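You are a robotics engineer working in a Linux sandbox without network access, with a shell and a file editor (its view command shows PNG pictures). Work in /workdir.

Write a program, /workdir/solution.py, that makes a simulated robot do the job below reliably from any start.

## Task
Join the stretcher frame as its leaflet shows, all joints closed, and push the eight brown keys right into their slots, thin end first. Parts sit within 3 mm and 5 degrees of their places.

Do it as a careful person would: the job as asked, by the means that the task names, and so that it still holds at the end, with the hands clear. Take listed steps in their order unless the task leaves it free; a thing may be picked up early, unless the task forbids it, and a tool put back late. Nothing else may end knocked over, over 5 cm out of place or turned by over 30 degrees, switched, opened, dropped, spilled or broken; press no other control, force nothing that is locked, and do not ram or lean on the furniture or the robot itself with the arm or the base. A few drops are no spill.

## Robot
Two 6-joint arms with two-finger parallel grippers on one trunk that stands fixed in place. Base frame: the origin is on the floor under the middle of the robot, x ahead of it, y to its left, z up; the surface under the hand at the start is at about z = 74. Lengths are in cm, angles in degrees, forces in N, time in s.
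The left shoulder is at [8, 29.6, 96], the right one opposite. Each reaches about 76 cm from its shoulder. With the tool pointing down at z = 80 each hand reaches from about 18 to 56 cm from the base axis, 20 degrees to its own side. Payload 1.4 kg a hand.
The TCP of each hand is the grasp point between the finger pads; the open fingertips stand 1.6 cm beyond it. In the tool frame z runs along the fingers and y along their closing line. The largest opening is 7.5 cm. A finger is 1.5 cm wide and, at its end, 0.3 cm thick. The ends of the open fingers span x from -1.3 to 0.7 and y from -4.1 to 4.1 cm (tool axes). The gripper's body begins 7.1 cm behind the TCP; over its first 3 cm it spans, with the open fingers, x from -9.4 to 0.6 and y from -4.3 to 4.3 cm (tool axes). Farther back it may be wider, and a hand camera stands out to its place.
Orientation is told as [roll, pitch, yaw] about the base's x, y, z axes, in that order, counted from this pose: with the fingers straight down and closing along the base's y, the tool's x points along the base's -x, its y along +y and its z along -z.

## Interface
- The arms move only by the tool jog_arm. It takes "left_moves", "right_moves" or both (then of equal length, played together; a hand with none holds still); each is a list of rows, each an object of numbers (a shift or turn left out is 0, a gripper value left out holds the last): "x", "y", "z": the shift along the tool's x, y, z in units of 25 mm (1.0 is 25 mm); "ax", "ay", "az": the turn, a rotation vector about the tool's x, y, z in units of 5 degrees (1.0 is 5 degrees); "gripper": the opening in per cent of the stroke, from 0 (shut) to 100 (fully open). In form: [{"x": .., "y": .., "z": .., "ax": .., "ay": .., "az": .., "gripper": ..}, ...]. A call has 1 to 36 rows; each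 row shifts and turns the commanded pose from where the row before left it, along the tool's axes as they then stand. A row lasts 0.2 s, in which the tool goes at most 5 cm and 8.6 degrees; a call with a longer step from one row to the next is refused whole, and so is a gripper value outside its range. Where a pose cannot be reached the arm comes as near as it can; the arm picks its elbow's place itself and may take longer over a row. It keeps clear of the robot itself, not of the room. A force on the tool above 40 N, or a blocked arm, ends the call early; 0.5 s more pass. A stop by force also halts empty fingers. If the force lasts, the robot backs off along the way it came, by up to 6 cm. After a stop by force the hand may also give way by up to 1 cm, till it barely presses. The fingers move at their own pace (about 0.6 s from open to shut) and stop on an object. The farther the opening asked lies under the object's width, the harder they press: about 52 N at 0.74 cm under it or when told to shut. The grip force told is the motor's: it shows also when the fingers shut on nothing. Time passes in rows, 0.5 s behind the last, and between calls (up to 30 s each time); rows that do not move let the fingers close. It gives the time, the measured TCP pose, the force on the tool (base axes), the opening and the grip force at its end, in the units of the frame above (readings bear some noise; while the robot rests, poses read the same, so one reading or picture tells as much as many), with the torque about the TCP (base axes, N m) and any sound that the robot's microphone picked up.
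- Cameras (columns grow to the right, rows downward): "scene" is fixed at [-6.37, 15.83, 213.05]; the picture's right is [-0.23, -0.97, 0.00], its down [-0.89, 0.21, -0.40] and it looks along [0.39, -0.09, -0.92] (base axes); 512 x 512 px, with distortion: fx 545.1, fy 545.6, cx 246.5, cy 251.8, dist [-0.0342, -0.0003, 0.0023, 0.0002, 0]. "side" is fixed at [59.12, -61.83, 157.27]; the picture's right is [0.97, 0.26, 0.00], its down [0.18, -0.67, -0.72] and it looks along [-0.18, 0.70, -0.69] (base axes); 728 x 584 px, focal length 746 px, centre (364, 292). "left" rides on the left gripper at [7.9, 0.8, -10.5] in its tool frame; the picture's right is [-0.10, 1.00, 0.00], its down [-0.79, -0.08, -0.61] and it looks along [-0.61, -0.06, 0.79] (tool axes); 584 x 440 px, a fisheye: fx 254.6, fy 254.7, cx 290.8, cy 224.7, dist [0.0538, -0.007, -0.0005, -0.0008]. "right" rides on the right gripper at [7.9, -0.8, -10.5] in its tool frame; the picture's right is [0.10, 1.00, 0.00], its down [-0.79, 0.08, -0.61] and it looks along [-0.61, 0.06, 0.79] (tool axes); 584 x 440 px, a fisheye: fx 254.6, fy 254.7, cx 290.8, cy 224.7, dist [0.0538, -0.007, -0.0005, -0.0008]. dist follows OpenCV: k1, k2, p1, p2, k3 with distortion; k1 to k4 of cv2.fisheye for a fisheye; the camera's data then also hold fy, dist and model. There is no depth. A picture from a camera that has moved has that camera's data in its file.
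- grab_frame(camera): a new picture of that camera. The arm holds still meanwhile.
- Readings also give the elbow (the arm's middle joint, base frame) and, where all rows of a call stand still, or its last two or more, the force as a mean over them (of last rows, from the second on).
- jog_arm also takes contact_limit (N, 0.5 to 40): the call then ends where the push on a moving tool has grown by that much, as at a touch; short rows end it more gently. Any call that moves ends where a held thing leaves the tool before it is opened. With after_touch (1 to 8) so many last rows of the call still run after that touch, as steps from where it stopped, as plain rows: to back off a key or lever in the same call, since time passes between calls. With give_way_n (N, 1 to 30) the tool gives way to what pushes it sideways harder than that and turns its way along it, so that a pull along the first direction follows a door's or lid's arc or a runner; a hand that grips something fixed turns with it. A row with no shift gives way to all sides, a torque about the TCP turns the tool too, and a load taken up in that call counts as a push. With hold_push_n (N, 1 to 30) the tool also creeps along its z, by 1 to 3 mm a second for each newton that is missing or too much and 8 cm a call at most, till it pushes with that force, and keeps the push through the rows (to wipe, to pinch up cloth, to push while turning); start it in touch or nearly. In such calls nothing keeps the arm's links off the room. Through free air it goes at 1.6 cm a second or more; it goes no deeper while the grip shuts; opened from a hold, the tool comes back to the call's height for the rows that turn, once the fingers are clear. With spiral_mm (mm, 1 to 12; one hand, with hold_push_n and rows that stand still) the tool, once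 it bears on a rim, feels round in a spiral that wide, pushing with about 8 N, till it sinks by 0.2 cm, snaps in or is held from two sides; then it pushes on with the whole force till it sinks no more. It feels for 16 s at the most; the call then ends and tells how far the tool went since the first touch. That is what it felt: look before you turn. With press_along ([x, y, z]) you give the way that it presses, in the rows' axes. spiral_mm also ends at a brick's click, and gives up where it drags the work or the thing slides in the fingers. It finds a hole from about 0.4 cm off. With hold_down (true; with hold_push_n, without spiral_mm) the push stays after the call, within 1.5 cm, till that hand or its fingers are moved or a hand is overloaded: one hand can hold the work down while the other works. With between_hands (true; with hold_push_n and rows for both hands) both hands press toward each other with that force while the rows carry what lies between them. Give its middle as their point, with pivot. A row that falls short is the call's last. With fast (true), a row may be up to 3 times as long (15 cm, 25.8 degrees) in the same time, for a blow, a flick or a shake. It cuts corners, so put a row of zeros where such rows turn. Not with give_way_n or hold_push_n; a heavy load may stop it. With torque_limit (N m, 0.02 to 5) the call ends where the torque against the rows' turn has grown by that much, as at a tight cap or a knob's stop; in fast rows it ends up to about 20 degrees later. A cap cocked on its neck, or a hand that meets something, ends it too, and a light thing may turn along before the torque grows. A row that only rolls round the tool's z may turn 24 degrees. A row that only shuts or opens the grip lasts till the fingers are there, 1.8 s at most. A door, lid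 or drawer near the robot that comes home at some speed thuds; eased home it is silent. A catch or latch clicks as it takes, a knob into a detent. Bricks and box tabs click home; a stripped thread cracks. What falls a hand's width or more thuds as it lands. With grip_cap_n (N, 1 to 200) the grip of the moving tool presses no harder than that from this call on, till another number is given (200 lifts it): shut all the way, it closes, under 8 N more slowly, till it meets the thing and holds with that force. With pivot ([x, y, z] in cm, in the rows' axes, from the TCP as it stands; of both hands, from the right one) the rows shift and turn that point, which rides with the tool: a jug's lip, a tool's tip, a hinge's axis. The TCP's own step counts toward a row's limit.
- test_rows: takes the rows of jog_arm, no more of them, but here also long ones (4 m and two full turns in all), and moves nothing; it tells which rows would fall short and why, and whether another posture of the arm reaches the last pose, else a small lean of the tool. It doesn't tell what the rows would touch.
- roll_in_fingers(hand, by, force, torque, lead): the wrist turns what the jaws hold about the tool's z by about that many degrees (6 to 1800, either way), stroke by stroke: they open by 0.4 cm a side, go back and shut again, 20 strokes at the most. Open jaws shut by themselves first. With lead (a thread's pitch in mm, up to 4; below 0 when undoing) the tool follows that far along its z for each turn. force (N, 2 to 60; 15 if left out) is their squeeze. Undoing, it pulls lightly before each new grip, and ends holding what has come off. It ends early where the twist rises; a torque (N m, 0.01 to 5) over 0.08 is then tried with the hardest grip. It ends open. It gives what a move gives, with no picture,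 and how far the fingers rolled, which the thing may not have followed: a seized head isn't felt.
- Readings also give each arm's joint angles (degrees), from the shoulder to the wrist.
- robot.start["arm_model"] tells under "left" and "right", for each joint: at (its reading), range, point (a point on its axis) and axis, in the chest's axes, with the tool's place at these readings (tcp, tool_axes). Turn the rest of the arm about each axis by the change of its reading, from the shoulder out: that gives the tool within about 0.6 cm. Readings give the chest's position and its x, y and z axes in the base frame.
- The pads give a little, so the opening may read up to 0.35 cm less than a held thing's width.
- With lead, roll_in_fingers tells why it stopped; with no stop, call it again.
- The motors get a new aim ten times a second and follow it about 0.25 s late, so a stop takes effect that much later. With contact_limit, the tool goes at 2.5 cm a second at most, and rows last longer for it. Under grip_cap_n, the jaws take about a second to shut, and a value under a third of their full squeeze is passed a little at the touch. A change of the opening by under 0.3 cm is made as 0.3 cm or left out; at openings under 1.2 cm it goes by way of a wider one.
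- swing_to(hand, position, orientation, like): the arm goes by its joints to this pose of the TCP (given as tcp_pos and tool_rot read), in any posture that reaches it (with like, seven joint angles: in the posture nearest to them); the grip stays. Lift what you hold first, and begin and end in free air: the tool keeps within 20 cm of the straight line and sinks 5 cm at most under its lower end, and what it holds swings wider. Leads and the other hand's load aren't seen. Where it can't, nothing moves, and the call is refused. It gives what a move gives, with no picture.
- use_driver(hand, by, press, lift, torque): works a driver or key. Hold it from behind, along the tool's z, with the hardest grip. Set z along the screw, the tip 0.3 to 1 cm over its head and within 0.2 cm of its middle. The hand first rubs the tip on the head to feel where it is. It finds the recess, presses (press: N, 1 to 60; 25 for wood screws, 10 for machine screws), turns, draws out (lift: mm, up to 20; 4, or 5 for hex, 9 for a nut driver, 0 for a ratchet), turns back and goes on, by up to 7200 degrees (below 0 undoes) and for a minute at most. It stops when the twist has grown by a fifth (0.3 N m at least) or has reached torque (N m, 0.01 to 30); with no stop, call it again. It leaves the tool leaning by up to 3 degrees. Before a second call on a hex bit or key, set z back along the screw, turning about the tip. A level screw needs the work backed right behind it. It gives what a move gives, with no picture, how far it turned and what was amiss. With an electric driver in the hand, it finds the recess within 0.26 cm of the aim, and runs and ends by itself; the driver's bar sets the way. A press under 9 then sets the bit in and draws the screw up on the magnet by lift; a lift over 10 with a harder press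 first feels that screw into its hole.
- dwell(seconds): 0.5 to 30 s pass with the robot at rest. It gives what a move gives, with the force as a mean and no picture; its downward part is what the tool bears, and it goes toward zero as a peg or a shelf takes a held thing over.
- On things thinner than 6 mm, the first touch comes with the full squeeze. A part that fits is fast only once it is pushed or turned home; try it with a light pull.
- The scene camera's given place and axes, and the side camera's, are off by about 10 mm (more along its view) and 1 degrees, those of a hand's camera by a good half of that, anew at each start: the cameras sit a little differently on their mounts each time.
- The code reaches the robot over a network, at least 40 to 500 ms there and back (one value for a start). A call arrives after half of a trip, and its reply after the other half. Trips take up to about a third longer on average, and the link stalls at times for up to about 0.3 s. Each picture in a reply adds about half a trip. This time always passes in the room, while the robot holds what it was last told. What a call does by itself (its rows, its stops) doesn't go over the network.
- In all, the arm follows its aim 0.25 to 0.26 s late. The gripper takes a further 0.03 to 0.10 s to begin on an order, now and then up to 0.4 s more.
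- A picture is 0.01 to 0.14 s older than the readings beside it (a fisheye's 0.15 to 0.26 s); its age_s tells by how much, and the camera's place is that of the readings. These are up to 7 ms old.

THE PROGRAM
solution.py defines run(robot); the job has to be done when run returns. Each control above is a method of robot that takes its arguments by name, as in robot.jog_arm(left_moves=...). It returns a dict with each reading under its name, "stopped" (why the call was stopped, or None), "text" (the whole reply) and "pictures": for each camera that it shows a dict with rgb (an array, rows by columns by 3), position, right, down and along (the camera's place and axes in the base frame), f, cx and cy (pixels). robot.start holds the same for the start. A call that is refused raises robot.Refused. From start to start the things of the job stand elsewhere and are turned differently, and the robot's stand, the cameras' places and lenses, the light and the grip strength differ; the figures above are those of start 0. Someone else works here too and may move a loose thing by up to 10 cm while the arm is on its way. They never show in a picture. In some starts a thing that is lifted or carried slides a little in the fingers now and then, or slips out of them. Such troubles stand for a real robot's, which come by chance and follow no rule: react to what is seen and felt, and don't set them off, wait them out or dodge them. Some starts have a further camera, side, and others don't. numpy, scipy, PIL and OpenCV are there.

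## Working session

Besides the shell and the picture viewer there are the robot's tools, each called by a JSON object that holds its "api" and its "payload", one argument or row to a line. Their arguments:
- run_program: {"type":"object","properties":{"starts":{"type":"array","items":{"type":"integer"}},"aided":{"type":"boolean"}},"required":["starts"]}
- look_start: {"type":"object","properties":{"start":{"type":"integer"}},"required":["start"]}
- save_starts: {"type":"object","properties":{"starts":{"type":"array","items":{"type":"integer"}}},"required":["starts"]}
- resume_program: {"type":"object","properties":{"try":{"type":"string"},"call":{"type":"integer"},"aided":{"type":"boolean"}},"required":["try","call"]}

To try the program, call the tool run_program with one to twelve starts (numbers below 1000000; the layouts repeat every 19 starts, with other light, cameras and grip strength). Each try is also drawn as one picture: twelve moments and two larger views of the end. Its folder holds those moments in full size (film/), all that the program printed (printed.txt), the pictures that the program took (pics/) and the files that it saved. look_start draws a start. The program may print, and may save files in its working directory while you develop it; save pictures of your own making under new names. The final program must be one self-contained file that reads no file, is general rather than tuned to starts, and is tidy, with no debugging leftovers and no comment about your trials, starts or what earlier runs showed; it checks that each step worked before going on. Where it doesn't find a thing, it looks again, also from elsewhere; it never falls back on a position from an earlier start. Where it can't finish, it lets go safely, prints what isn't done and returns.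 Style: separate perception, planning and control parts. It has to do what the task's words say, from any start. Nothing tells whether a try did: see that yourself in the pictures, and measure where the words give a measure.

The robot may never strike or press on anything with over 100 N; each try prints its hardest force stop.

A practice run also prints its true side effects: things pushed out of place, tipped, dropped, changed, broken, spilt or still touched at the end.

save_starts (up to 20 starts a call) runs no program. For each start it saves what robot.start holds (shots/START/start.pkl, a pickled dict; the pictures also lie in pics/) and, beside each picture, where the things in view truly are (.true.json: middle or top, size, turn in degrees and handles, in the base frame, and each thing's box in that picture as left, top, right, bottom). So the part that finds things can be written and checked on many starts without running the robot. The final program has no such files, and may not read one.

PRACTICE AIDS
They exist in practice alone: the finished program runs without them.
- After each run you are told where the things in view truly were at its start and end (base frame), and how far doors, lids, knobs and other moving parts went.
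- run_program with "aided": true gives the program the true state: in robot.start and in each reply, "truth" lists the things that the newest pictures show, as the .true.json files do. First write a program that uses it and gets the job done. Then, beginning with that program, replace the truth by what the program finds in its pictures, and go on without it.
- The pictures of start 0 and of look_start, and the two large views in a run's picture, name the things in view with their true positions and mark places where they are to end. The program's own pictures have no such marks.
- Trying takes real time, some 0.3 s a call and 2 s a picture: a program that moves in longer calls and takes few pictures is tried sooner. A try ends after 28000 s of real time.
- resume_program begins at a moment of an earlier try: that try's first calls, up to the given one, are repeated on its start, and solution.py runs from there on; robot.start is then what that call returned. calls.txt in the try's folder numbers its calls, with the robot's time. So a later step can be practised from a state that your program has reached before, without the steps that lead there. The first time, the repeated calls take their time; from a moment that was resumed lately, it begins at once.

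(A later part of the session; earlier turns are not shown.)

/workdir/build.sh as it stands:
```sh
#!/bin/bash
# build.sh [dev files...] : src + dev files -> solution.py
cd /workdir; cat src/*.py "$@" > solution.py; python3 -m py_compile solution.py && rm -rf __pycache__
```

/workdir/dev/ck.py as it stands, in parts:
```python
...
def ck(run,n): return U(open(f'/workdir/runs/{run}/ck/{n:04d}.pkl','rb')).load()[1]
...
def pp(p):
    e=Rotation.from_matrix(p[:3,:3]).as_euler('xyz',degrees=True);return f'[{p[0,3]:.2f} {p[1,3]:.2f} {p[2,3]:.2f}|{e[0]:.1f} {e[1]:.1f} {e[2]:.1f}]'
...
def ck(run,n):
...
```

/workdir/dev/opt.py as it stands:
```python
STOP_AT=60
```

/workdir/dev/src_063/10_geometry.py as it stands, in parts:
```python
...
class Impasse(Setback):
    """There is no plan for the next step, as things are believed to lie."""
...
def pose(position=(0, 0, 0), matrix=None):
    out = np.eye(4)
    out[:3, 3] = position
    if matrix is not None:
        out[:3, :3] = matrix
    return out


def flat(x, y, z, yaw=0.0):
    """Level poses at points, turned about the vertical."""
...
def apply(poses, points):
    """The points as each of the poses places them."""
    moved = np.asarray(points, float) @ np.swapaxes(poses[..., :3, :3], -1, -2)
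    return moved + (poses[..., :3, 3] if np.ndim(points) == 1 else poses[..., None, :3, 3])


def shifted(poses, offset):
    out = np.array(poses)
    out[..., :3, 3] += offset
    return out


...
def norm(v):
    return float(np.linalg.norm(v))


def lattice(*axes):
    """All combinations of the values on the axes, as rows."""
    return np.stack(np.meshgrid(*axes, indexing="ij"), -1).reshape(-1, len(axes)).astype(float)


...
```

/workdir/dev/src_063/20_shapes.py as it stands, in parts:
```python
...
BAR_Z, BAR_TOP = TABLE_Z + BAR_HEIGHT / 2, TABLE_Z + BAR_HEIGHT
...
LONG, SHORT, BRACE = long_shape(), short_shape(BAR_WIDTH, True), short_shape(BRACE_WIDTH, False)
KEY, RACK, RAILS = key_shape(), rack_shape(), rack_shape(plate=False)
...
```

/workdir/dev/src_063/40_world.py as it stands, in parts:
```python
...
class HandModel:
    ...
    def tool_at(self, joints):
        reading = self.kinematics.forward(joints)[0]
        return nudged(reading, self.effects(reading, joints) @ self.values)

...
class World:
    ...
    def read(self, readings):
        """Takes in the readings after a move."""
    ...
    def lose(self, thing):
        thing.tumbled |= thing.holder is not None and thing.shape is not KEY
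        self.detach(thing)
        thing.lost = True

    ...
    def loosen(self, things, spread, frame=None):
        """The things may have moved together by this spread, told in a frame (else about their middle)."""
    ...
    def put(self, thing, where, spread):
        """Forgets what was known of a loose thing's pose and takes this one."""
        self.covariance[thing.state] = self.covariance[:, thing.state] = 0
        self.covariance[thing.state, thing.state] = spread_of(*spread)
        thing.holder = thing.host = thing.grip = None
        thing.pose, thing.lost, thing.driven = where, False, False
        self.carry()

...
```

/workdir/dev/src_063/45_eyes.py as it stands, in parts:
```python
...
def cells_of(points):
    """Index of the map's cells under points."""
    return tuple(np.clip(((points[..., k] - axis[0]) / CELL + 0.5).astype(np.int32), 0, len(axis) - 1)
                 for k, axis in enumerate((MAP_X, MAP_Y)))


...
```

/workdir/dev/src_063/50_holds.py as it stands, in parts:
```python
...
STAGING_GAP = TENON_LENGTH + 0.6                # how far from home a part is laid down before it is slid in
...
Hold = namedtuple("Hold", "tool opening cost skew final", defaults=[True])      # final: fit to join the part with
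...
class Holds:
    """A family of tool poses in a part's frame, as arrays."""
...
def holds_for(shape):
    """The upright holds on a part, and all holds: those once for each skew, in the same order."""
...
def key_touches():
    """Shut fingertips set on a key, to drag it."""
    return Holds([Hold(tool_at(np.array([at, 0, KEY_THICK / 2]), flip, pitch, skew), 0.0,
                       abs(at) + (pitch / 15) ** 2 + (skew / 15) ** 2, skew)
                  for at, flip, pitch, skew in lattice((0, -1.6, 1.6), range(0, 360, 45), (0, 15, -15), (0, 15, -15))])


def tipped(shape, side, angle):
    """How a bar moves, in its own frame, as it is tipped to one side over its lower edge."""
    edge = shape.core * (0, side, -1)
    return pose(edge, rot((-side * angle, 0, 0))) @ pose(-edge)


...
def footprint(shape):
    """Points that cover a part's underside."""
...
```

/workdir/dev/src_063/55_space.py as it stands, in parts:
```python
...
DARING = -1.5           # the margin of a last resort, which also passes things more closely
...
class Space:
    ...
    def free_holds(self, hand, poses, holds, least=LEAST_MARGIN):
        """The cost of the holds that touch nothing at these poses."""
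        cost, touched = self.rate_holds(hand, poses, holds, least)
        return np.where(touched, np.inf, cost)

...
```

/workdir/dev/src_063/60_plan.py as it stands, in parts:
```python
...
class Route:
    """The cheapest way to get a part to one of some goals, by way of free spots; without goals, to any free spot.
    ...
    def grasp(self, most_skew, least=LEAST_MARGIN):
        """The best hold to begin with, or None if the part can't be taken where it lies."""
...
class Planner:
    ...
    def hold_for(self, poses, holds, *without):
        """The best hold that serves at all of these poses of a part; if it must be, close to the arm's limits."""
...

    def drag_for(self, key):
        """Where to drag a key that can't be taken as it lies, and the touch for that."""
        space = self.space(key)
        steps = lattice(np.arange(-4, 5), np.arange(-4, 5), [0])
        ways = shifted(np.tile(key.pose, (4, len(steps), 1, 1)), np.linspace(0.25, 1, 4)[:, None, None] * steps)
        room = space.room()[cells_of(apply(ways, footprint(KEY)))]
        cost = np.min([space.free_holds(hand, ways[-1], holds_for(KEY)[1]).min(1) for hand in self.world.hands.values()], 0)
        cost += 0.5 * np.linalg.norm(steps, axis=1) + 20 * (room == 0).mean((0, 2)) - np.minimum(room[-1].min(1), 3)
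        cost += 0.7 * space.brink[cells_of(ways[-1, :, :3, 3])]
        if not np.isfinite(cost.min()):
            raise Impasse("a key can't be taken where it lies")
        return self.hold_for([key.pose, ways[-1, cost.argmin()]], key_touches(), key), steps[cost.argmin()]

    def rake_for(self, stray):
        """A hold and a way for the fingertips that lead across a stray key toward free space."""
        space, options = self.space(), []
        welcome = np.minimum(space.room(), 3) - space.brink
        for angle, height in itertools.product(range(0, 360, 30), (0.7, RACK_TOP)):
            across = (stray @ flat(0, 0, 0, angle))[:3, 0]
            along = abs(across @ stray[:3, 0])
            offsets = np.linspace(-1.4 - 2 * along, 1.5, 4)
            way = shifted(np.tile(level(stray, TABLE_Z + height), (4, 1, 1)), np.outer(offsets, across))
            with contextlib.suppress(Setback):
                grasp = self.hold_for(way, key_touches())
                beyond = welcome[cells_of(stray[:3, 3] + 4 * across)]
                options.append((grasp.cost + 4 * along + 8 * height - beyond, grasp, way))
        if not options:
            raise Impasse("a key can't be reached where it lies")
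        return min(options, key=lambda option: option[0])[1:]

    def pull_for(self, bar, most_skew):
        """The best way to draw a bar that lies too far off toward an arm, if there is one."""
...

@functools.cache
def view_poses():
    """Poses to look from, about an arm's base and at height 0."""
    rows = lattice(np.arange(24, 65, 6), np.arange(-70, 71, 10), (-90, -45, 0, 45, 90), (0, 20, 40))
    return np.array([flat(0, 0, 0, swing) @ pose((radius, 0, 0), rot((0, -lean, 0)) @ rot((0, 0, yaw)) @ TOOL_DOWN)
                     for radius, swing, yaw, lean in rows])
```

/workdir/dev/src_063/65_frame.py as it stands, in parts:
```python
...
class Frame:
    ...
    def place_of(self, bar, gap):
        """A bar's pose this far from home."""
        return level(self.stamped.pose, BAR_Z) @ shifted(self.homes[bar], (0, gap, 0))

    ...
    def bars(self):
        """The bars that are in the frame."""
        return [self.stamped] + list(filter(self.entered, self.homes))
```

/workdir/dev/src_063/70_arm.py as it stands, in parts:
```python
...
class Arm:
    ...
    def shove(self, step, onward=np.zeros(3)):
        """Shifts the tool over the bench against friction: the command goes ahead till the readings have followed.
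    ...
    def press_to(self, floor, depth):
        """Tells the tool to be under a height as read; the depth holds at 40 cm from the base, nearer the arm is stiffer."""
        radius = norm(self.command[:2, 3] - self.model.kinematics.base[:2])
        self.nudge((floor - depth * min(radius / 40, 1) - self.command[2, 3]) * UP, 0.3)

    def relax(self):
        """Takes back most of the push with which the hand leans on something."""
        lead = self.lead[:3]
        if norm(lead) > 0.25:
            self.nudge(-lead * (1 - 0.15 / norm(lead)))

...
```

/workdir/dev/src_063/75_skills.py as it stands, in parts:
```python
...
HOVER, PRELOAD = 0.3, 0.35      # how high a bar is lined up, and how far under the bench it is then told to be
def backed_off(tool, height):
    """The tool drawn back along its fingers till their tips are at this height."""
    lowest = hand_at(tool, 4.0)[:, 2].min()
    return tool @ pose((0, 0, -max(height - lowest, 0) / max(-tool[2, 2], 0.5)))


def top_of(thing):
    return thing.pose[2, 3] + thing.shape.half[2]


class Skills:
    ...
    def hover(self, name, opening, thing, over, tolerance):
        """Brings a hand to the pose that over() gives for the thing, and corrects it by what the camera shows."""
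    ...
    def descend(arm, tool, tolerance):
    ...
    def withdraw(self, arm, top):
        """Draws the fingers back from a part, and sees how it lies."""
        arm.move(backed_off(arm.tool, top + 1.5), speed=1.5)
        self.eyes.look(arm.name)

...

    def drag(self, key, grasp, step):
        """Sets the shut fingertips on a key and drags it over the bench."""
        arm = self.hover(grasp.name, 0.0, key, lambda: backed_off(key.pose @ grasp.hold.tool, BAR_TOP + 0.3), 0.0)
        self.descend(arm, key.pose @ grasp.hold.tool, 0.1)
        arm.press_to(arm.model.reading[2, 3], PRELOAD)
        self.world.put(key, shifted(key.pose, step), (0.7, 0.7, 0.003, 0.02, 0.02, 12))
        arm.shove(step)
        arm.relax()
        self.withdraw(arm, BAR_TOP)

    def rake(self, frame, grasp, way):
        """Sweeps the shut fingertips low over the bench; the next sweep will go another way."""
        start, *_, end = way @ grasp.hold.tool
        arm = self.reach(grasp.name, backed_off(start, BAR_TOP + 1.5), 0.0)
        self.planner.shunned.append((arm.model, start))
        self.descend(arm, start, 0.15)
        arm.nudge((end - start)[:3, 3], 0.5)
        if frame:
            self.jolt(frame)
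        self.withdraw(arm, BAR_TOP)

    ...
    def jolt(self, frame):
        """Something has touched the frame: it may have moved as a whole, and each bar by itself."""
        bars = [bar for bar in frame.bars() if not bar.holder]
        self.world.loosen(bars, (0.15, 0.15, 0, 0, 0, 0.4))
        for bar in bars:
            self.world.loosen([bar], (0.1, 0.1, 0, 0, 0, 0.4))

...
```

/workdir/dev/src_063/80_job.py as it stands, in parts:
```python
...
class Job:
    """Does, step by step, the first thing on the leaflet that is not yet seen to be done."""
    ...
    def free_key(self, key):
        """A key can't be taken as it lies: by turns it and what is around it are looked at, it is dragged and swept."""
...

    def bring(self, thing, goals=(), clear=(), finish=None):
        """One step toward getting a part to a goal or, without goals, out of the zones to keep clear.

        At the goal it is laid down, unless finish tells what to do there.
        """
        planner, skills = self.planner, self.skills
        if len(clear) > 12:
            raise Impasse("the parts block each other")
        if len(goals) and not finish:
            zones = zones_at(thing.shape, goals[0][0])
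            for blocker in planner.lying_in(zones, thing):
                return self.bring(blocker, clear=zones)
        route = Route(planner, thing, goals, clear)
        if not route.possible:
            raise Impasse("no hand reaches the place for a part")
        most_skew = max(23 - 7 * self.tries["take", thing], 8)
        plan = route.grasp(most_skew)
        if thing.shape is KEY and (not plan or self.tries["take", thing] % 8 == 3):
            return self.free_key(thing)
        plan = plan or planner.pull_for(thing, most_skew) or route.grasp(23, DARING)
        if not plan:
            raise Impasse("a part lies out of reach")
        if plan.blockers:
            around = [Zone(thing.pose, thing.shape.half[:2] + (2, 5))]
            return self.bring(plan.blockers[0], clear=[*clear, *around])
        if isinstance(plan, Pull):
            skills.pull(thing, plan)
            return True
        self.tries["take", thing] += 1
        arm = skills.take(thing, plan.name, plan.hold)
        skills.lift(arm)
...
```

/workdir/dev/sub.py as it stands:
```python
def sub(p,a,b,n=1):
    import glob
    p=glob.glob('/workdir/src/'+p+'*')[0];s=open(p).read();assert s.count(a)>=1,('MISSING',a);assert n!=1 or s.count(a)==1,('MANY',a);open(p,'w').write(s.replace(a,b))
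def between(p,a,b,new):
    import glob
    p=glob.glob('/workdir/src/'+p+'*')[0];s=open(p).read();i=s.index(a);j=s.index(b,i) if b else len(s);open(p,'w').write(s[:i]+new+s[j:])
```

```bash
cd /workdir && sed -n 1,125p src/20_shapes.py | grep -vE '^\s*$' | sed -n 1,110p; cat dev/ck.py; cat dev/sub.py; sed -n 133,175p src/55_space.py
```

```text
# ======================================================================================
# Perception: shapes of the parts
# ======================================================================================
BENCH, WOOD, WOOD_SIDE, BROWN, HOLE, FINGER, UNKNOWN = range(7)
BAR_HEIGHT, BAR_WIDTH, BRACE_WIDTH = 3.4, 3.2, 2.6
LONG_HALF, SHORT_HALF, TENON_LENGTH = 20.0, 6.8, 2.2
TENON_WIDTH, TENON_HEIGHT, CHAMFER = 2.2, 1.0, 0.2
CORNER_AT = LONG_HALF - BAR_WIDTH / 2
LONG_SLOT_AT, SHORT_SLOT_AT = 13.2, 3.2
MORTISE_DARK, SLOT_DARK = (2.28, 1.0), (1.54, 0.53)      # the part of each opening that looks dark
KEY_HALF, KEY_THICK, KEY_HEAD, KEY_TIP, KEY_BEVEL = 2.49, 0.5, 1.82, 1.14, 0.14
RACK_HALF, RACK_PLATE, RACK_TOP = (11.0, 7.5), 0.4, 1.62
RAIL_AT, RAIL_WIDTH, RAIL_HALF = 4.0, 2.52, 10.5
BAR_Z, BAR_TOP = TABLE_Z + BAR_HEIGHT / 2, TABLE_Z + BAR_HEIGHT
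# Sections of a finger: tool z, from x, to x, inner and outer face counted from the pad.
FINGER_SECTIONS = ((-5.2, -6.55, 0.82, 0.37, 2.32), (-1.12, -2.8, 0.75, 0.05, 0.72),
                   (1.6, -0.52, 0.7, 0.0, 0.28))
BLOCK_FACES = ((0, 1, 3, 2), (4, 5, 7, 6), (0, 1, 5, 4), (2, 3, 7, 6), (0, 2, 6, 4), (1, 3, 7, 5))
BLOCK_EDGES = [(tuple(sorted(set(f) & set(g))), (i, j))
               for (i, f), (j, g) in itertools.combinations(enumerate(BLOCK_FACES), 2)
               if len(set(f) & set(g)) == 2]
def loft(sections):
    """Convex blocks between rectangles (x, y0, y1, z0, z1) that follow each other along x."""
    rings = [[(x, y, z) for y in (y0, y1) for z in (z0, z1)] for x, y0, y1, z0, z1 in sections]
    return [np.array(a + b, float) for a, b in zip(rings, rings[1:])]
def box(x0, x1, y0, y1, z0, z1):
    return loft([(x0, y0, y1, z0, z1), (x1, y0, y1, z0, z1)])
def taper(sections):
    """Like loft, for centred rectangles (x, width, height)."""
    return loft([(x, -w / 2, w / 2, -h / 2, h / 2) for x, w, h in sections])
class Shape:
    """Convex blocks with a material each, and points along their edges."""
    def __init__(self, groups, spacing=0.2, kind=None):
        self.kind = kind or self        # the upright shape, if this one is a bar that lies on its side
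        self.corners = np.array([b for blocks, _ in groups for b in blocks])
        self.material = np.array([m for blocks, m in groups for _ in blocks])
        quads = self.corners[:, np.array(BLOCK_FACES)]
        normal = unit(np.cross(quads[:, :, 2] - quads[:, :, 0], quads[:, :, 3] - quads[:, :, 1]))
        outward = quads.mean(2) - self.corners.mean(1)[:, None]
        self.normal = normal * np.sign((normal * outward).sum(-1, keepdims=True))
        self.offset = (self.normal * quads.mean(2)).sum(-1)
        rows = []
        for block, corners in enumerate(self.corners):
            for (a, b), faces in BLOCK_EDGES:
                length = norm(corners[b] - corners[a])
                count = int(round(length / spacing))
                rows += [(block, a, b, *faces, k, (k + 0.5) / count) for k in range(count)]
        rows = np.array(rows)
        block, a, b, face_a, face_b, self.rank = rows[:, :6].astype(int).T
        start, end = self.corners[block, a], self.corners[block, b]
        self.points = start + rows[:, 6:] * (end - start)
        self.tangents = unit(end - start)
        self.sides = np.stack([self.normal[block, face_a], self.normal[block, face_b]], 1)
        self.spacing = spacing
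        self.half, self.core = np.abs(self.corners).max((0, 1)), np.abs(self.corners[0]).max(0)
        self.holes = self.corners[self.material == HOLE].mean(1)
def hole(at, size):
    """A dark opening in a bar's inner face; its lower lip is lit."""
    width, height = size
    return box(at - width / 2, at + width / 2, BAR_WIDTH / 2 - 0.02, BAR_WIDTH / 2 + 0.003,
               0.055 - height / 2, 0.055 + height / 2)
def long_shape():
    """x runs along the bar, y out of the face with the mortises, z up."""
    holes = hole(0, MORTISE_DARK)
    for s in (-1, 1):
        holes += hole(s * CORNER_AT, MORTISE_DARK) + hole(s * LONG_SLOT_AT, SLOT_DARK)
    body = taper([(-LONG_HALF, BAR_WIDTH, BAR_HEIGHT), (LONG_HALF, BAR_WIDTH, BAR_HEIGHT)])
    return Shape([(body, WOOD), (holes, HOLE)])
def short_shape(width, slots):
    """x runs along the bar, y out of the face with the key slots, z up."""
    blocks = taper([(-SHORT_HALF, width, BAR_HEIGHT), (SHORT_HALF, width, BAR_HEIGHT)])
    w, h, end = TENON_WIDTH, TENON_HEIGHT, SHORT_HALF + TENON_LENGTH
    holes = []
    for s in (-1, 1):
        blocks += taper([(s * SHORT_HALF, w, h), (s * (end - CHAMFER), w, h),
                         (s * end, w - 2 * CHAMFER, h - 2 * CHAMFER)])
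        if slots:
            holes += hole(s * SHORT_SLOT_AT, SLOT_DARK)
    return Shape([(blocks, WOOD), (holes, HOLE)])
def key_shape():
    """x points to the thin end, z up."""
    return Shape([(taper([(-KEY_HALF, KEY_HEAD, KEY_THICK), (KEY_HALF - KEY_BEVEL, KEY_TIP, KEY_THICK),
                          (KEY_HALF, KEY_TIP - 2.4 * KEY_BEVEL, KEY_THICK - 2 * KEY_BEVEL)]), BROWN)], 0.1)
def rack_shape(plate=True):
    """x runs along the rails; the origin lies on the bench."""
    blocks = box(-RACK_HALF[0], RACK_HALF[0], -RACK_HALF[1], RACK_HALF[1], 0, RACK_PLATE) if plate else []
    for y in (-RAIL_AT, RAIL_AT):
        blocks += box(-RAIL_HALF, RAIL_HALF, y - RAIL_WIDTH / 2, y + RAIL_WIDTH / 2, RACK_PLATE, RACK_TOP)
    return Shape([(blocks, WOOD)])
def on_its_side(shape):
    """A bar that has rolled over by a quarter turn."""
    blocks = shape.corners[shape.material == WOOD][:, [0, 2, 1, 3, 4, 6, 5, 7]]
    return Shape([(blocks[..., [0, 2, 1]], WOOD)], kind=shape)
LONG, SHORT, BRACE = long_shape(), short_shape(BAR_WIDTH, True), short_shape(BRACE_WIDTH, False)
KEY, RACK, RAILS = key_shape(), rack_shape(), rack_shape(plate=False)
ROLLED = {shape: on_its_side(shape) for shape in (LONG, SHORT, BRACE)}
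def rest_height(shape):
exec(open('/workdir/dev/lib.py').read())
from PIL import Image
R_LONG,R_SHORT,R_BRACE=ROLLED.values()
class U(pickle.Unpickler):
    def persistent_load(s,p): return None if p[0]=='robot' else globals()[p[1]]
def ck(run,n): return U(open(f'/workdir/runs/{run}/ck/{n:04d}.pkl','rb')).load()[1]
def picture(run,n):
    num=lambda f:int(os.path.basename(f).split('_')[0]);k=sorted(map(num,glob.glob(f'/workdir/runs/{run}/fit/*'))).index(n);f=sorted((f for f in glob.glob(f'/workdir/runs/{run}/pics/*.png') if num(f)),key=num)[k];p=json.load(open(f[:-3]+'json'));p['rgb']=np.array(Image.open(f).convert('RGB'));return p,f.split('_')[-1][:-4]
def PP(x,y,z,a,b,c): return pose((x,y,z),Rotation.from_euler('xyz',(a,b,c),degrees=True).as_matrix())
def pp(p):
    e=Rotation.from_matrix(p[:3,:3]).as_euler('xyz',degrees=True);return f'[{p[0,3]:.2f} {p[1,3]:.2f} {p[2,3]:.2f}|{e[0]:.1f} {e[1]:.1f} {e[2]:.1f}]'
_ck=ck
def ck(run,n):
    J=_ck(run,n);t=J.eyes.terrain
    if t is not None and not hasattr(t,'brink'):
        if not hasattr(t,'area'):
            t.area=cv2.fillConvexPoly(np.zeros(t.bench.shape,np.uint8),cv2.convexHull(np.argwhere(t.bench)[:,::-1].astype(np.int32)),1)>0
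            t.area[MAP_X>60]=t.area.any(0)
        t.brink=np.maximum(BRINK-cv2.distanceTransform(t.area.astype(np.uint8),cv2.DIST_L2,5)*CELL,0)
    return J
def sub(p,a,b,n=1):
    import glob
    p=glob.glob('/workdir/src/'+p+'*')[0];s=open(p).read();assert s.count(a)>=1,('MISSING',a);assert n!=1 or s.count(a)==1,('MANY',a);open(p,'w').write(s.replace(a,b))
def between(p,a,b,new):
    import glob
    p=glob.glob('/workdir/src/'+p+'*')[0];s=open(p).read();i=s.index(a);j=s.index(b,i) if b else len(s);open(p,'w').write(s[:i]+new+s[j:])
        count = int(max(np.abs(end - start).max() / 8, norm(target[:3, 3] - hand.tool[:3, 3]) / 3)) + 2
        tools = np.array([hand.tool_at(joints) for joints in np.linspace(start, end, count)])
        points = hand_at(tools, max(opening, hand.opening))
        way = np.r_[0, np.cumsum(np.linalg.norm(np.diff(tools[:, :3, 3], axis=0), axis=1))]
        doubt = np.minimum(self.rise(points, 1.0, self.soft), np.minimum(way, way[-1] - way))
        lifts = maximum_filter1d(np.maximum(self.rise(points, 1.5), 0), 3)
        return list(in_reach(hand, shifted(tools, np.maximum(lifts, doubt)[:, None] * UP))) + [target]

    def carry(self, hand, shape, tool, grip, goal):
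        """Poses that take the tool, with a part in this grip, to right above the part's goal; None if there is no way."""
        to_tool, start, opening = inverse(grip), tool @ grip, 2 * shape.core[np.abs(grip[1, :2]).argmax()]
        base = hand.kinematics.base
        first, last = hand.joints_for(tool), hand.joints_for(goal @ to_tool)
        expected = (last - first)[[0, 5]] @ hand.kinematics.axes[[0, 5], 2]
        turn = expected + wrap(yaw_of(goal) - yaw_of(start) - expected)
        tilt = rot_vector(level(start, 0)[:3, :3].T @ start[:3, :3])
        ends = np.array([start[:2, 3], goal[:2, 3]])
        vias = [ends.mean(0)] + list(base[:2] + lattice((30, 36, 42), (-18, -12, -6, 0, 6)) * (1, np.sign(base[1])))
        sway = 0.12 * np.abs(footprint(shape)[:, 0])
        clearances = [(1.0 + sway, 16), (0.0, 41)] + [(1.0 + sway + MOST_SLIP, 0)] * (shape is not KEY)
        options = []
        for via, (clearance, risk) in itertools.product(vias, clearances):
            legs = np.linalg.norm(ends - via, axis=1)
            spin = abs(turn) / 6
            for share in (0, 1) if via is not vias[0] else (0,):
                marks = np.cumsum([0, legs[0] + spin * (1 - share) / 2, spin * share, legs[1] + spin * (1 - share) / 2])
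                marks += np.arange(4) * 1e-3
                steps = np.linspace(0, marks[-1], int(marks[-1] / 1.5) + 2)
                x, y = (np.interp(steps, marks, (a, b, b, c)) for a, b, c in zip(ends[0], via, ends[1]))
                yaw = yaw_of(start) + turn * np.interp(steps, marks, (0, (1 - share) / 2, (1 + share) / 2, 1))
                tilts = Rotation.from_rotvec(np.outer(1 - steps / marks[-1], tilt), degrees=True).as_matrix()
                poses = flat(x, y, TABLE_Z, yaw)
                poses[:, :3, :3] = poses[:, :3, :3] @ tilts
                load = apply(poses, footprint(shape))
                over = np.maximum(self.hard, self.loose)[cells_of(load)] > TABLE_Z
                lifts = self.rise(hand_at(poses @ to_tool, opening), 0.9)
                lifts = maximum_filter1d(np.maximum(lifts, self.rise(load, LOW_LIFT + over * clearance)), 7)
                lifts[0], lifts[-1] = (max(lift, p[2, 3] + 0.8 - TABLE_Z) for lift, p in zip(lifts[[0, -1]], (start, goal)))
                tools = shifted(poses, lifts[:, None] * UP) @ to_tool
                doubt = (self.rise(load + lifts[:, None, None] * UP, 0, self.soft) > 0).sum()
                brink = self.brink[cells_of(poses[:, :3, 3])].sum()
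                smooth = np.abs(np.diff(hand.joints_for(tools), axis=0)).max() < 40
                if smooth and hand.margins(tools).min() >= -1 and load[..., 0].min() > STAND_X + 2:
```

```bash
cd /workdir && cat > /tmp/e.py <<'EOF'
exec(open('/workdir/dev/sub.py').read())
between('50','@functools.cache\ndef key_touches','def tipped(','''@functools.cache
def touches_for(shape, side=0):
    """Shut fingertips set on a part to drag it; set toward the trailing side, they keep a bar from tipping."""
    aside, top = 0.4 * side * shape.core[1], shape.core[2]
    return Holds([Hold(tool_at(np.array([at, aside, top]), flip, pitch, skew), 0.0,
                       abs(at) + (pitch / 15) ** 2 + (skew / 15) ** 2, skew)
                  for at, flip, pitch, skew in lattice((0, -1.6, 1.6), range(0, 360, 45), (0, 15, -15), (0, 15, -15))])


''')
between('60','    def drag_for(self, key):','    def rake_for','''    def drag_for(self, thing):
        """Where to drag a part that can't be taken as it lies, and the touch for that."""
        space, shape = self.space(thing), thing.shape
        steps = lattice(np.arange(-4, 5), np.arange(-4, 5), [0])
        ways = shifted(np.tile(thing.pose, (4, len(steps), 1, 1)), np.linspace(0.25, 1, 4)[:, None, None] * steps)
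        room = space.room()[cells_of(apply(ways, footprint(shape)))]
        cost = np.min([space.free_holds(hand, ways[-1], holds_for(shape)[1]).min(1) for hand in self.world.hands.values()], 0)
        cost += 0.5 * np.linalg.norm(steps, axis=1) + 8 * shape.core[0] * (room == 0).mean((0, 2))
        cost += 0.7 * space.brink[cells_of(ways[-1, :, :3, 3])] - np.minimum(room[-1].min(1), 3)
        if not np.isfinite(cost.min()):
            raise Impasse("a part can't be taken where it lies")
        step = steps[cost.argmin()]
        trailing = 0 if shape is KEY else -np.sign(step @ thing.pose[:3, 1])
        return self.hold_for([thing.pose, shifted(thing.pose, step)], touches_for(shape, trailing), thing), step

''')
sub('60','key_touches()','touches_for(KEY)')
between('75','    def drag(self, key, grasp, step):','    def rake(','''    def drag(self, thing, grasp, step):
        """Sets the shut fingertips on a part and drags it over the bench."""
        height = max(BAR_TOP + 0.3, top_of(thing) + 0.8)
        arm = self.hover(grasp.name, 0.0, thing, lambda: backed_off(thing.pose @ grasp.hold.tool, height), 0.0)
        self.descend(arm, thing.pose @ grasp.hold.tool, 0.1)
        arm.press_to(arm.model.reading[2, 3], PRELOAD)
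        self.world.put(thing, shifted(thing.pose, step), (0.7, 0.7, 0.003, 0.02, 0.02, 12))
        thing.tumbled = thing.shape is not KEY
        arm.shove(step)
        arm.relax()
        self.withdraw(arm, height)

''')
sub('80','''    def bring(self, thing, goals''','''    def free_bar(self, bar):
        """A bar can't be taken as it lies: by turns the bench is looked at anew and the bar is dragged into the open."""
        self.tries["tight", bar] += 1
        if self.tries["tight", bar] % 2:
            raise Impasse("no hand can take a part where it lies")
        self.checked = False
        self.skills.drag(bar, *self.planner.drag_for(bar))
        return True

    def bring(self, thing, goals''')
sub('80','''        if len(clear) > 12:
            raise Impasse("the parts block each other")
''','''        free = self.free_key if thing.shape is KEY else self.free_bar
        if len(clear) > 12:     # the parts block each other
            return free(thing)
''')
sub('80','''            return self.free_key(thing)
        plan = plan or planner.pull_for(thing, most_skew) or route.grasp(23, DARING)
        if not plan:
            raise Impasse("a part lies out of reach")
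''','''            return free(thing)
        plan = plan or planner.pull_for(thing, most_skew) or route.grasp(23, DARING)
        if not plan:
            return free(thing)
''')
EOF
python3 /tmp/e.py && grep -n "key_touches" src/*; grep -n "def top_of" -A4 src/*; grep -n "^PRELOAD\|PRELOAD *=" src/*; grep -n "def put" -A10 src/40*; grep -n "tumbled" src/* | cut -c1-150; echo "STOP_AT=330" > dev/opt.py; ./build.sh dev/harness.py dev/opt.py
```

```text
src/75_skills.py:18:def top_of(thing):
src/75_skills.py-19-    return thing.pose[2, 3] + thing.shape.half[2]
src/75_skills.py-20-
src/75_skills.py-21-
src/75_skills.py-22-class Skills:
src/75_skills.py:9:HOVER, PRELOAD = 0.3, 0.35      # how high a bar is lined up, and how far under the bench it is then told to be
246:    def put(self, thing, where, spread):
247-        """Forgets what was known of a loose thing's pose and takes this one."""
248-        self.covariance[thing.state] = self.covariance[:, thing.state] = 0
249-        self.covariance[thing.state, thing.state] = spread_of(*spread)
250-        thing.holder = thing.host = thing.grip = None
251-        thing.pose, thing.lost, thing.driven = where, False, False
252-        self.carry()
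253-
254-    def correct(self, step):
255-        for hand in self.hands.values():
256-            hand.values += step[hand.state]
src/40_world.py:17:        self.tumbled = False    # it may have rolled over since it was last in a hand
src/40_world.py:226:        thing.tumbled |= thing.holder is not None and thing.shape is not KEY
src/45_eyes.py:148:        shapes = [thing.shape.kind, ROLLED[thing.shape.kind]] if thing.tumbled else [thing.shape]
src/45_eyes.py:213:        shapes += [ROLLED[thing.shape.kind] for thing in lost if thing.tumbled]
src/45_eyes.py:274:        elif thing.tumbled:
src/45_eyes.py:284:        seen = [thing for thing in view.seen if not (thing.holder or thing.lost or thing.tumbled)]
src/75_skills.py:98:        if not is_key and (thing.tumbled or not hold.skew):
src/75_skills.py:109:                bar.tumbled = False
src/75_skills.py:185:        bar.tumbled = True
src/75_skills.py:198:        thing.tumbled = thing.shape is not KEY
src/75_skills.py:223:        bar.shape, bar.tumbled, bar.facing = shape.kind, True, min(bar.facing, 1.0)
src/80_job.py:81:        thing.tumbled |= turn > 2 and thing.shape.kind in ROLLED and self.planner.site is not None
```

{"api": "run_program", "payload": {
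  "starts": [140]
}}

```text
start 140: the program ran to its end; ended at 528 s after 370 calls; force stops 0; side effects: none; picture: runs/064_start140/film.png
truly, at the start (base frame, cm): stamped stretcher bar middle [64.6, -0.4, 75.7], turned 100.0 degrees; long stretcher bar middle [31.4, 14.6, 75.7], turned 93.0 degrees; short stretcher bar middle [39.6, 47.5, 75.7], turned 125.0 degrees; short stretcher bar middle [52.6, 12.4, 75.7], turned -25.0 degrees; cross brace middle [59.8, 40.8, 75.7], turned -109.0 degrees; canvas key middle [38.2, -10.6, 75.9], turned 180.0 degrees; canvas key middle [38.2, -18.6, 75.9], turned 180.0 degrees; canvas key middle [43.4, -10.6, 75.9], turned 180.0 degrees; canvas key middle [43.4, -18.6, 75.9], turned 180.0 degrees; canvas key middle [48.6, -10.7, 75.9], turned 180.0 degrees; canvas key middle [48.6, -18.7, 75.9], turned 180.0 degrees; canvas key middle [53.8, -10.7, 75.9], turned 180.0 degrees; canvas key middle [53.8, -18.7, 75.9], turned 180.0 degrees; key rest middle [46.0, -15.1, 74.8], turned -90.0 degrees; green small tube middle [49.4, -35.4, 75.4], turned -90.0 degrees; black small tube middle [54.6, -35.4, 75.4], turned -90.0 degrees
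truly, at the end (base frame, cm): stamped stretcher bar middle [52.6, 29.2, 75.7], turned -89.0 degrees; long stretcher bar middle [35.7, 28.9, 75.7], turned 91.0 degrees; short stretcher bar middle [44.0, 47.5, 75.7], turned -89.0 degrees; short stretcher bar middle [44.4, 10.6, 75.7], turned 91.0 degrees; cross brace middle [44.2, 29.1, 75.7], turned -89.0 degrees; canvas key middle [38.2, -10.6, 75.9], turned 180.0 degrees; canvas key middle [38.2, -18.6, 75.9], turned 180.0 degrees; canvas key middle [43.4, -10.6, 75.9], turned 180.0 degrees; canvas key middle [43.4, -18.6, 75.9], turned 180.0 degrees; canvas key middle [48.6, -10.7, 75.9], turned 180.0 degrees; canvas key middle [48.6, -18.7, 75.9], turned 180.0 degrees; canvas key middle [53.8, -10.7, 75.9], turned 180.0 degrees; canvas key middle [53.8, -18.7, 75.9], turned 180.0 degrees; dipper cup middle [34.0, 61.5, 75.7], turned 90.0 degrees; dipper cup middle [42.0, 61.5, 75.7], turned 90.0 degrees; yellow small tube middle [49.4, -48.6, 75.4], turned 90.0 degrees
Stopped: dev stop
Not done: a joint is not closed.
Not done: 8 of the keys are not right in.
```

```bash
cd /workdir; grep -nE "SETBACK|drag|END|EVENT" runs/064_start140/log.txt | cut -c1-220 | head -20; grep -E "^STEP" runs/064_start140/log.txt | cut -c1-60 | tr '\n' ';'; ls runs/064_start140/ck
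```

```text
527:END 369 s3[-0.03  0.06  0.28] s5[-0.06  0.03  0.46] b4[0.   0.08 0.35] L1[-0.28  0.21 -0.04] keys  715s cpu 60
STEP 0 t=0.0 M106 ;STEP 3 t=12.7 M250 L1(30.5,15.8,93)f0.0 S2(63.7,0.8,99)f0.0 ;STEP 5 t=21.5 M250 L1(30.6,15.7,93)f0.0 S2(63.8,0.5,-81)f0.2;STEP 7 t=23.1 M250 L1(30.6,15.6,93)f0.0 S2(63.8,0.5,-81)f0.4;STEP 9 t=25.5 M250 L1(30.7,15.4,93)f0.0 S2(64.0,0.6,-80)f0.5;STEP 12 t=35.8 M250 L1(31.1,15.3,93)f0.0 S2(64.3,0.4,-80)f0.;STEP 14 t=41.5 M250 L1(31.2,15.2,-87)f2.0 S2(64.5,0.3,-80)f1;STEP 16 t=48.8 M250 L1(31.2,15.3,-87)f1.9 S2(64.5,0.4,-80)f1;STEP 18 t=54.9 M250 L1(31.2,15.3,-87)f1.9 S2(64.4,0.4,-80)f1;STEP 21 t=64.4 M250 L1(31.1,15.3,-87)f2.0 S2(64.4,0.3,-80)f1;STEP 23 t=69.0 M250 L1(31.1,15.3,-87)f2.0 S2(64.4,0.3,-80)f1;STEP 26 t=79.2 M250 L1(31.1,15.3,-87)f2.0 S2(64.4,0.2,-80)f1;STEP 28 t=82.9 M399 L1(31.2,15.3,-87)f2.0 S2(64.4,0.2,-80)f1;STEP 46 t=113.2 M399 L1(28.6,30.1,-90)f2.0 S2(64.4,0.2,-80)f;STEP 67 t=143.1 M399 L1(28.6,30.1,-90)f2.0 S2(64.4,0.3,-81)f;STEP 83 t=168.3 M399 L1(28.5,30.1,-90)f3.9 S2(64.4,0.3,-81)f;STEP 102 t=202.8 M399 L1(28.5,30.2,-90)f7.9 S2(51.0,30.2,90);STEP 120 t=226.1 M399 L1[0.01 5.67 0.13] keys ;STEP 137 t=252.1 M399 s3[-0.13  2.96  0.33] L1[-0.04  5.65  ;STEP 169 t=283.4 M399 s3[-0.03  0.08  0.21] L1[-0.14  5.82  ;STEP 189 t=308.2 M399 s3[-0.03  0.09  0.23] s5[ 0.12  2.72 -;STEP 218 t=338.7 M399 s3[ 0.17  0.04 -0.9 ] s5[ 0.01  0.18 -;STEP 237 t=365.6 M399 s3[ 0.25  0.1  -1.57] s5[ 0.02  0.24 -;STEP 272 t=401.2 M399 s3[ 0.24  0.33 -1.57] s5[ 0.05  0.47 -;STEP 276 t=409.1 M399 s3[ 0.27  0.35 -1.42] s5[ 0.05  0.48 -;STEP 299 t=434.6 M399 s3[0.   0.22 0.2 ] s5[-0.07  0.45  0.0;STEP 303 t=444.2 M399 s3[-0.02  0.19  0.15] s5[-0.07  0.47  ;STEP 320 t=463.7 M399 s3[0.01 0.16 0.14] s5[-0.08  0.47  0.0;STEP 325 t=478.2 M399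 s3[-0.    0.21  0.3 ] s5[-0.07  0.52  ;STEP 368 t=524.2 M399 s3[-0.03  0.06  0.28] s5[-0.06  0.03  ;0000.pkl
0003.pkl
0005.pkl
0007.pkl
0009.pkl
0012.pkl
0014.pkl
0016.pkl
0018.pkl
0021.pkl
0023.pkl
0026.pkl
0028.pkl
0046.pkl
0067.pkl
0083.pkl
0102.pkl
0120.pkl
0137.pkl
0169.pkl
0189.pkl
0218.pkl
0237.pkl
0272.pkl
0276.pkl
0299.pkl
0303.pkl
0320.pkl
0325.pkl
0368.pkl
```

```bash
cd /workdir && sed -n 12,77p src/70_arm.py; sed -n 222,245p src/40_world.py; sed -n 227,233p src/75_skills.py; cat > /tmp/t.py <<'EOF'
exec(open('/workdir/dev/ck.py').read())
import time
J=ck('064_start140',237);W=J.world
for t in W.longs+W.pieces: print(t.shape is BRACE,pp(t.pose))
b=[t for t in W.pieces if t.shape is BRACE][0]
s=min([t for t in W.pieces if t.shape is SHORT],key=lambda t:t.pose[1,3])
for dx,dy,yaw in ((-3.4,-3.05,-3),(0,-2.95,0),(0,2.95,0),(2,-3.0,0)):
    b.pose=flat(s.pose[0,3]+dx,s.pose[1,3]+dy,BAR_Z,yaw)
    t0=time.time();r=Route(J.planner,b,[[J.frame.place_of(b,STAGING_GAP)]])
    print('grasp',r.grasp(23) is not None,'pull',J.planner.pull_for(b,23) is not None,'daring',r.grasp(23,DARING) is not None,time.time()-t0)
    t0=time.time();g,step=J.planner.drag_for(b);print(g.name,pp(g.hold.tool),g.cost,g.blockers,step,time.time()-t0)
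EOF
python3 /tmp/t.py
```

```text
    def __init__(self, robot, world, name):
        self.robot, self.world, self.name = robot, world, name
        self.model = world.hands[name]
        self.command = self.model.reading

    @property
    def tool(self):
        return self.model.tool

    @property
    def opening(self):
        return self.model.opening

    @property
    def lead(self):
        """How far the command lies from where the arm has got to."""
        return difference(self.command, self.model.reading)

    @property
    def load(self):
        return next((thing for thing in self.world.things if thing.holder is self.model), None)

    def send(self, rows, **options):
        """Plays rows; it is a setback if the arm stops early or falls short."""
        for first in range(0, len(rows), 36):
            try:
                reply = self.robot.jog_arm(**{self.name + "_moves": rows[first:first + 36]}, **options)
            except self.robot.Refused as refusal:
                self.command = self.model.reading
                raise Setback(f"a move was refused: {refusal}") from refusal
            self.world.read(reply)
            short = [key for key in reply if "out of reach" in key and any("az" in row for row in rows)]
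            stopped = reply["stopped"] or next(iter(short), None)
            if stopped:
                self.command = self.model.reading
                raise Setback(stopped)

    def play(self, commands, speed, turn, opening=None, **options):
        """Takes the command smoothly through a list of poses, at most speed cm and turn degrees a row."""
        knots = [self.command] + commands
        elbows = self.model.kinematics.solve(np.array(knots))[:, 2]
        if elbows[1:].min() < min(LEAST_ELBOW, elbows[0] - 0.5, self.model.joints[2] - 0.5):
            raise Setback("the arm would be stretched")
        steps = [difference(b, a) for a, b in zip(knots, knots[1:])]
        marks = np.cumsum([0] + [max(norm(s[:3]) / speed, norm(s[3:]) / turn, 1e-6) for s in steps])
        count = int(np.ceil(marks[-1] + min(marks[-1], 3.0)))
        pace = np.minimum(np.minimum(np.arange(1, count + 1), np.arange(count, 0, -1)), 4.0)
        rows, last = [], self.command
        for mark in np.cumsum(pace) / pace.sum() * marks[-1]:
            k = min(np.searchsorted(marks, mark), len(steps)) - 1
            now = nudged(knots[k], steps[k] * (mark - marks[k]) / (marks[k + 1] - marks[k]))
            local = inverse(last) @ now
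            values = np.r_[local[:3, 3] / 2.5, rot_vector(local[:3, :3]) / 5.0]
            rows.append(dict(zip(("x", "y", "z", "ax", "ay", "az"), map(float, values))))
            last = now
        if opening is not None:
            rows[0]["gripper"], options["grip_cap_n"] = 100 * min(opening / FULL_OPENING, 1.0), FULL_FORCE
        self.command = commands[-1]
        self.send(rows, **options)

    def move(self, *tools, speed=3.0, turn=7.0, **options):
        """Goes through true tool poses in free air, on straight lines."""
        if norm(self.lead[:3]) > 0.6 or norm(self.lead[3:]) > 2.0:
            self.command = self.model.reading
        self.play([self.model.reading_for(tool) for tool in tools], speed, turn, **options)

        self.restate(thing, self.dependence(thing))
        thing.holder = thing.host = thing.grip = None

    def lose(self, thing):
        thing.tumbled |= thing.holder is not None and thing.shape is not KEY
        self.detach(thing)
        thing.lost = True

    def tie(self, key, bar, where, spread):
        """A key is known to have this pose by its place in a bar."""
        self.put(key, where, np.zeros(6))
        key.host, key.grip = bar, inverse(bar.pose) @ where
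        self.loosen([key], spread, where)

    def loosen(self, things, spread, frame=None):
        """The things may have moved together by this spread, told in a frame (else about their middle)."""
        if frame is None:
            frame = pose(np.mean([t.pose[:3, 3] for t in things], 0))
        effect = np.zeros((len(self.covariance), 6))
        for thing in things:
            axes = np.eye(3) if thing.grip is None else thing.base[:3, :3].T
            effect[thing.state] = both(axes) @ lever(thing.pose[:3, 3] - frame[:3, 3]) @ both(frame[:3, :3])
        self.covariance += effect @ spread_of(*spread) @ effect.T

        self.eyes.look(arm.name)

    def jolt(self, frame):
        """Something has touched the frame: it may have moved as a whole, and each bar by itself."""
        bars = [bar for bar in frame.bars() if not bar.holder]
        self.world.loosen(bars, (0.15, 0.15, 0, 0, 0, 0.4))
        for bar in bars:
False [28.54 30.13 75.70|-0.2 -0.0 -90.2]
False [51.66 29.86 75.69|-0.2 -0.0 90.5]
False [42.99 48.43 75.70|-0.0 -0.0 179.0]
True [40.39 29.90 75.70|0.0 -0.0 -179.6]
False [43.20 11.40 75.70|0.0 0.0 0.2]
grasp False pull False daring False 0.7826449871063232
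left [0.10 0.52 3.30|180.0 0.0 180.0] 0.0 [] [ 0. -3.  0.] 0.47063469886779785
grasp False pull False daring False 0.6860182285308838
left [0.10 0.52 3.30|180.0 0.0 180.0] 0.06975470817371619 [] [ 0. -3.  0.] 0.40706849098205566
grasp False pull False daring False 0.7254602909088135
left [0.10 -0.52 3.30|180.0 0.0 180.0] 0.0 [] [-3.  2.  0.] 0.4048745632171631
grasp False pull False daring False 0.6864831447601318
left [0.10 0.93 3.25|-165.0 0.0 -180.0] 1.0 [] [ 0. -3.  0.] 0.3623182773590088
```

```bash
cd /workdir && cat > dev/opt.py <<'EOF'
STOP_AT=300
RESUME='/workdir/runs/064_start140/ck/0237.pkl'
_run=Job.run
def _resumed(self):
    W=self.world;W.read(SPY.start)
    for arm in self.skills.arms.values(): arm.command=arm.model.reading
    b=[t for t in W.pieces if t.shape is BRACE][0]
    b.pose=flat(40,5,BAR_Z,0);W.lose(b);b.tumbled=True
    W.loosen(self.frame.bars(),(0.4,0.4,0,0,0,1.0));self.skills.jolt(self.frame);self.checked=False
    _run(self)
Job.run=_resumed
EOF
grep -n "RESUME" dev/*.sh dev/*.py | head -5; ./build.sh dev/harness.py dev/opt.py
```

```text
dev/harness.py:106:        if globals().get('RESUME'):
dev/harness.py:107:            u=_U(open(RESUME,'rb'));u.robot=SPY;SPY.n,JOB=u.load()
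dev/opt.py:2:RESUME='/workdir/runs/064_start140/ck/0237.pkl'
```

{"api": "resume_program", "payload": {
  "try": "063_start140",
  "call": 233
}}

```text
start 140: the program ran to its end; ended at 492 s after 90 calls; force stops 0; side effects: none; picture: runs/065_start140/film.png
truly, at the start (base frame, cm): stamped stretcher bar middle [64.6, -0.4, 75.7], turned 100.0 degrees; long stretcher bar middle [31.4, 14.6, 75.7], turned 93.0 degrees; short stretcher bar middle [39.6, 47.5, 75.7], turned 125.0 degrees; short stretcher bar middle [52.6, 12.4, 75.7], turned -25.0 degrees; cross brace middle [59.8, 40.8, 75.7], turned -109.0 degrees; canvas key middle [38.2, -10.6, 75.9], turned 180.0 degrees; canvas key middle [38.2, -18.6, 75.9], turned 180.0 degrees; canvas key middle [43.4, -10.6, 75.9], turned 180.0 degrees; canvas key middle [43.4, -18.6, 75.9], turned 180.0 degrees; canvas key middle [48.6, -10.7, 75.9], turned 180.0 degrees; canvas key middle [48.6, -18.7, 75.9], turned 180.0 degrees; canvas key middle [53.8, -10.7, 75.9], turned 180.0 degrees; canvas key middle [53.8, -18.7, 75.9], turned 180.0 degrees; key rest middle [46.0, -15.1, 74.8], turned -90.0 degrees; green small tube middle [49.4, -35.4, 75.4], turned -90.0 degrees; black small tube middle [54.6, -35.4, 75.4], turned -90.0 degrees
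truly, at the end (base frame, cm): stamped stretcher bar middle [51.4, 29.5, 75.7], turned -89.0 degrees; long stretcher bar middle [28.8, 29.3, 75.7], turned 90.0 degrees; short stretcher bar middle [42.8, 47.9, 75.7], turned -90.0 degrees; short stretcher bar middle [43.1, 11.3, 75.7], turned 89.0 degrees; cross brace middle [40.1, 8.2, 75.7], turned -91.0 degrees; canvas key middle [38.2, -10.6, 75.9], turned 180.0 degrees; canvas key middle [38.2, -18.6, 75.9], turned 180.0 degrees; canvas key middle [43.4, -10.6, 75.9], turned 180.0 degrees; canvas key middle [43.4, -18.6, 75.9], turned 180.0 degrees; canvas key middle [48.6, -10.7, 75.9], turned 180.0 degrees; canvas key middle [48.6, -18.7, 75.9], turned 180.0 degrees; canvas key middle [53.8, -10.7, 75.9], turned 180.0 degrees; canvas key middle [53.8, -18.7, 75.9], turned 180.0 degrees; dipper cup middle [34.0, 61.5, 75.7], turned 90.0 degrees; dipper cup middle [42.0, 61.5, 75.7], turned 90.0 degrees; yellow small tube middle [49.4, -48.6, 75.4], turned 90.0 degrees
Stopped: dev stop
Not done: the frame is not joined, and the keys are not in.
```

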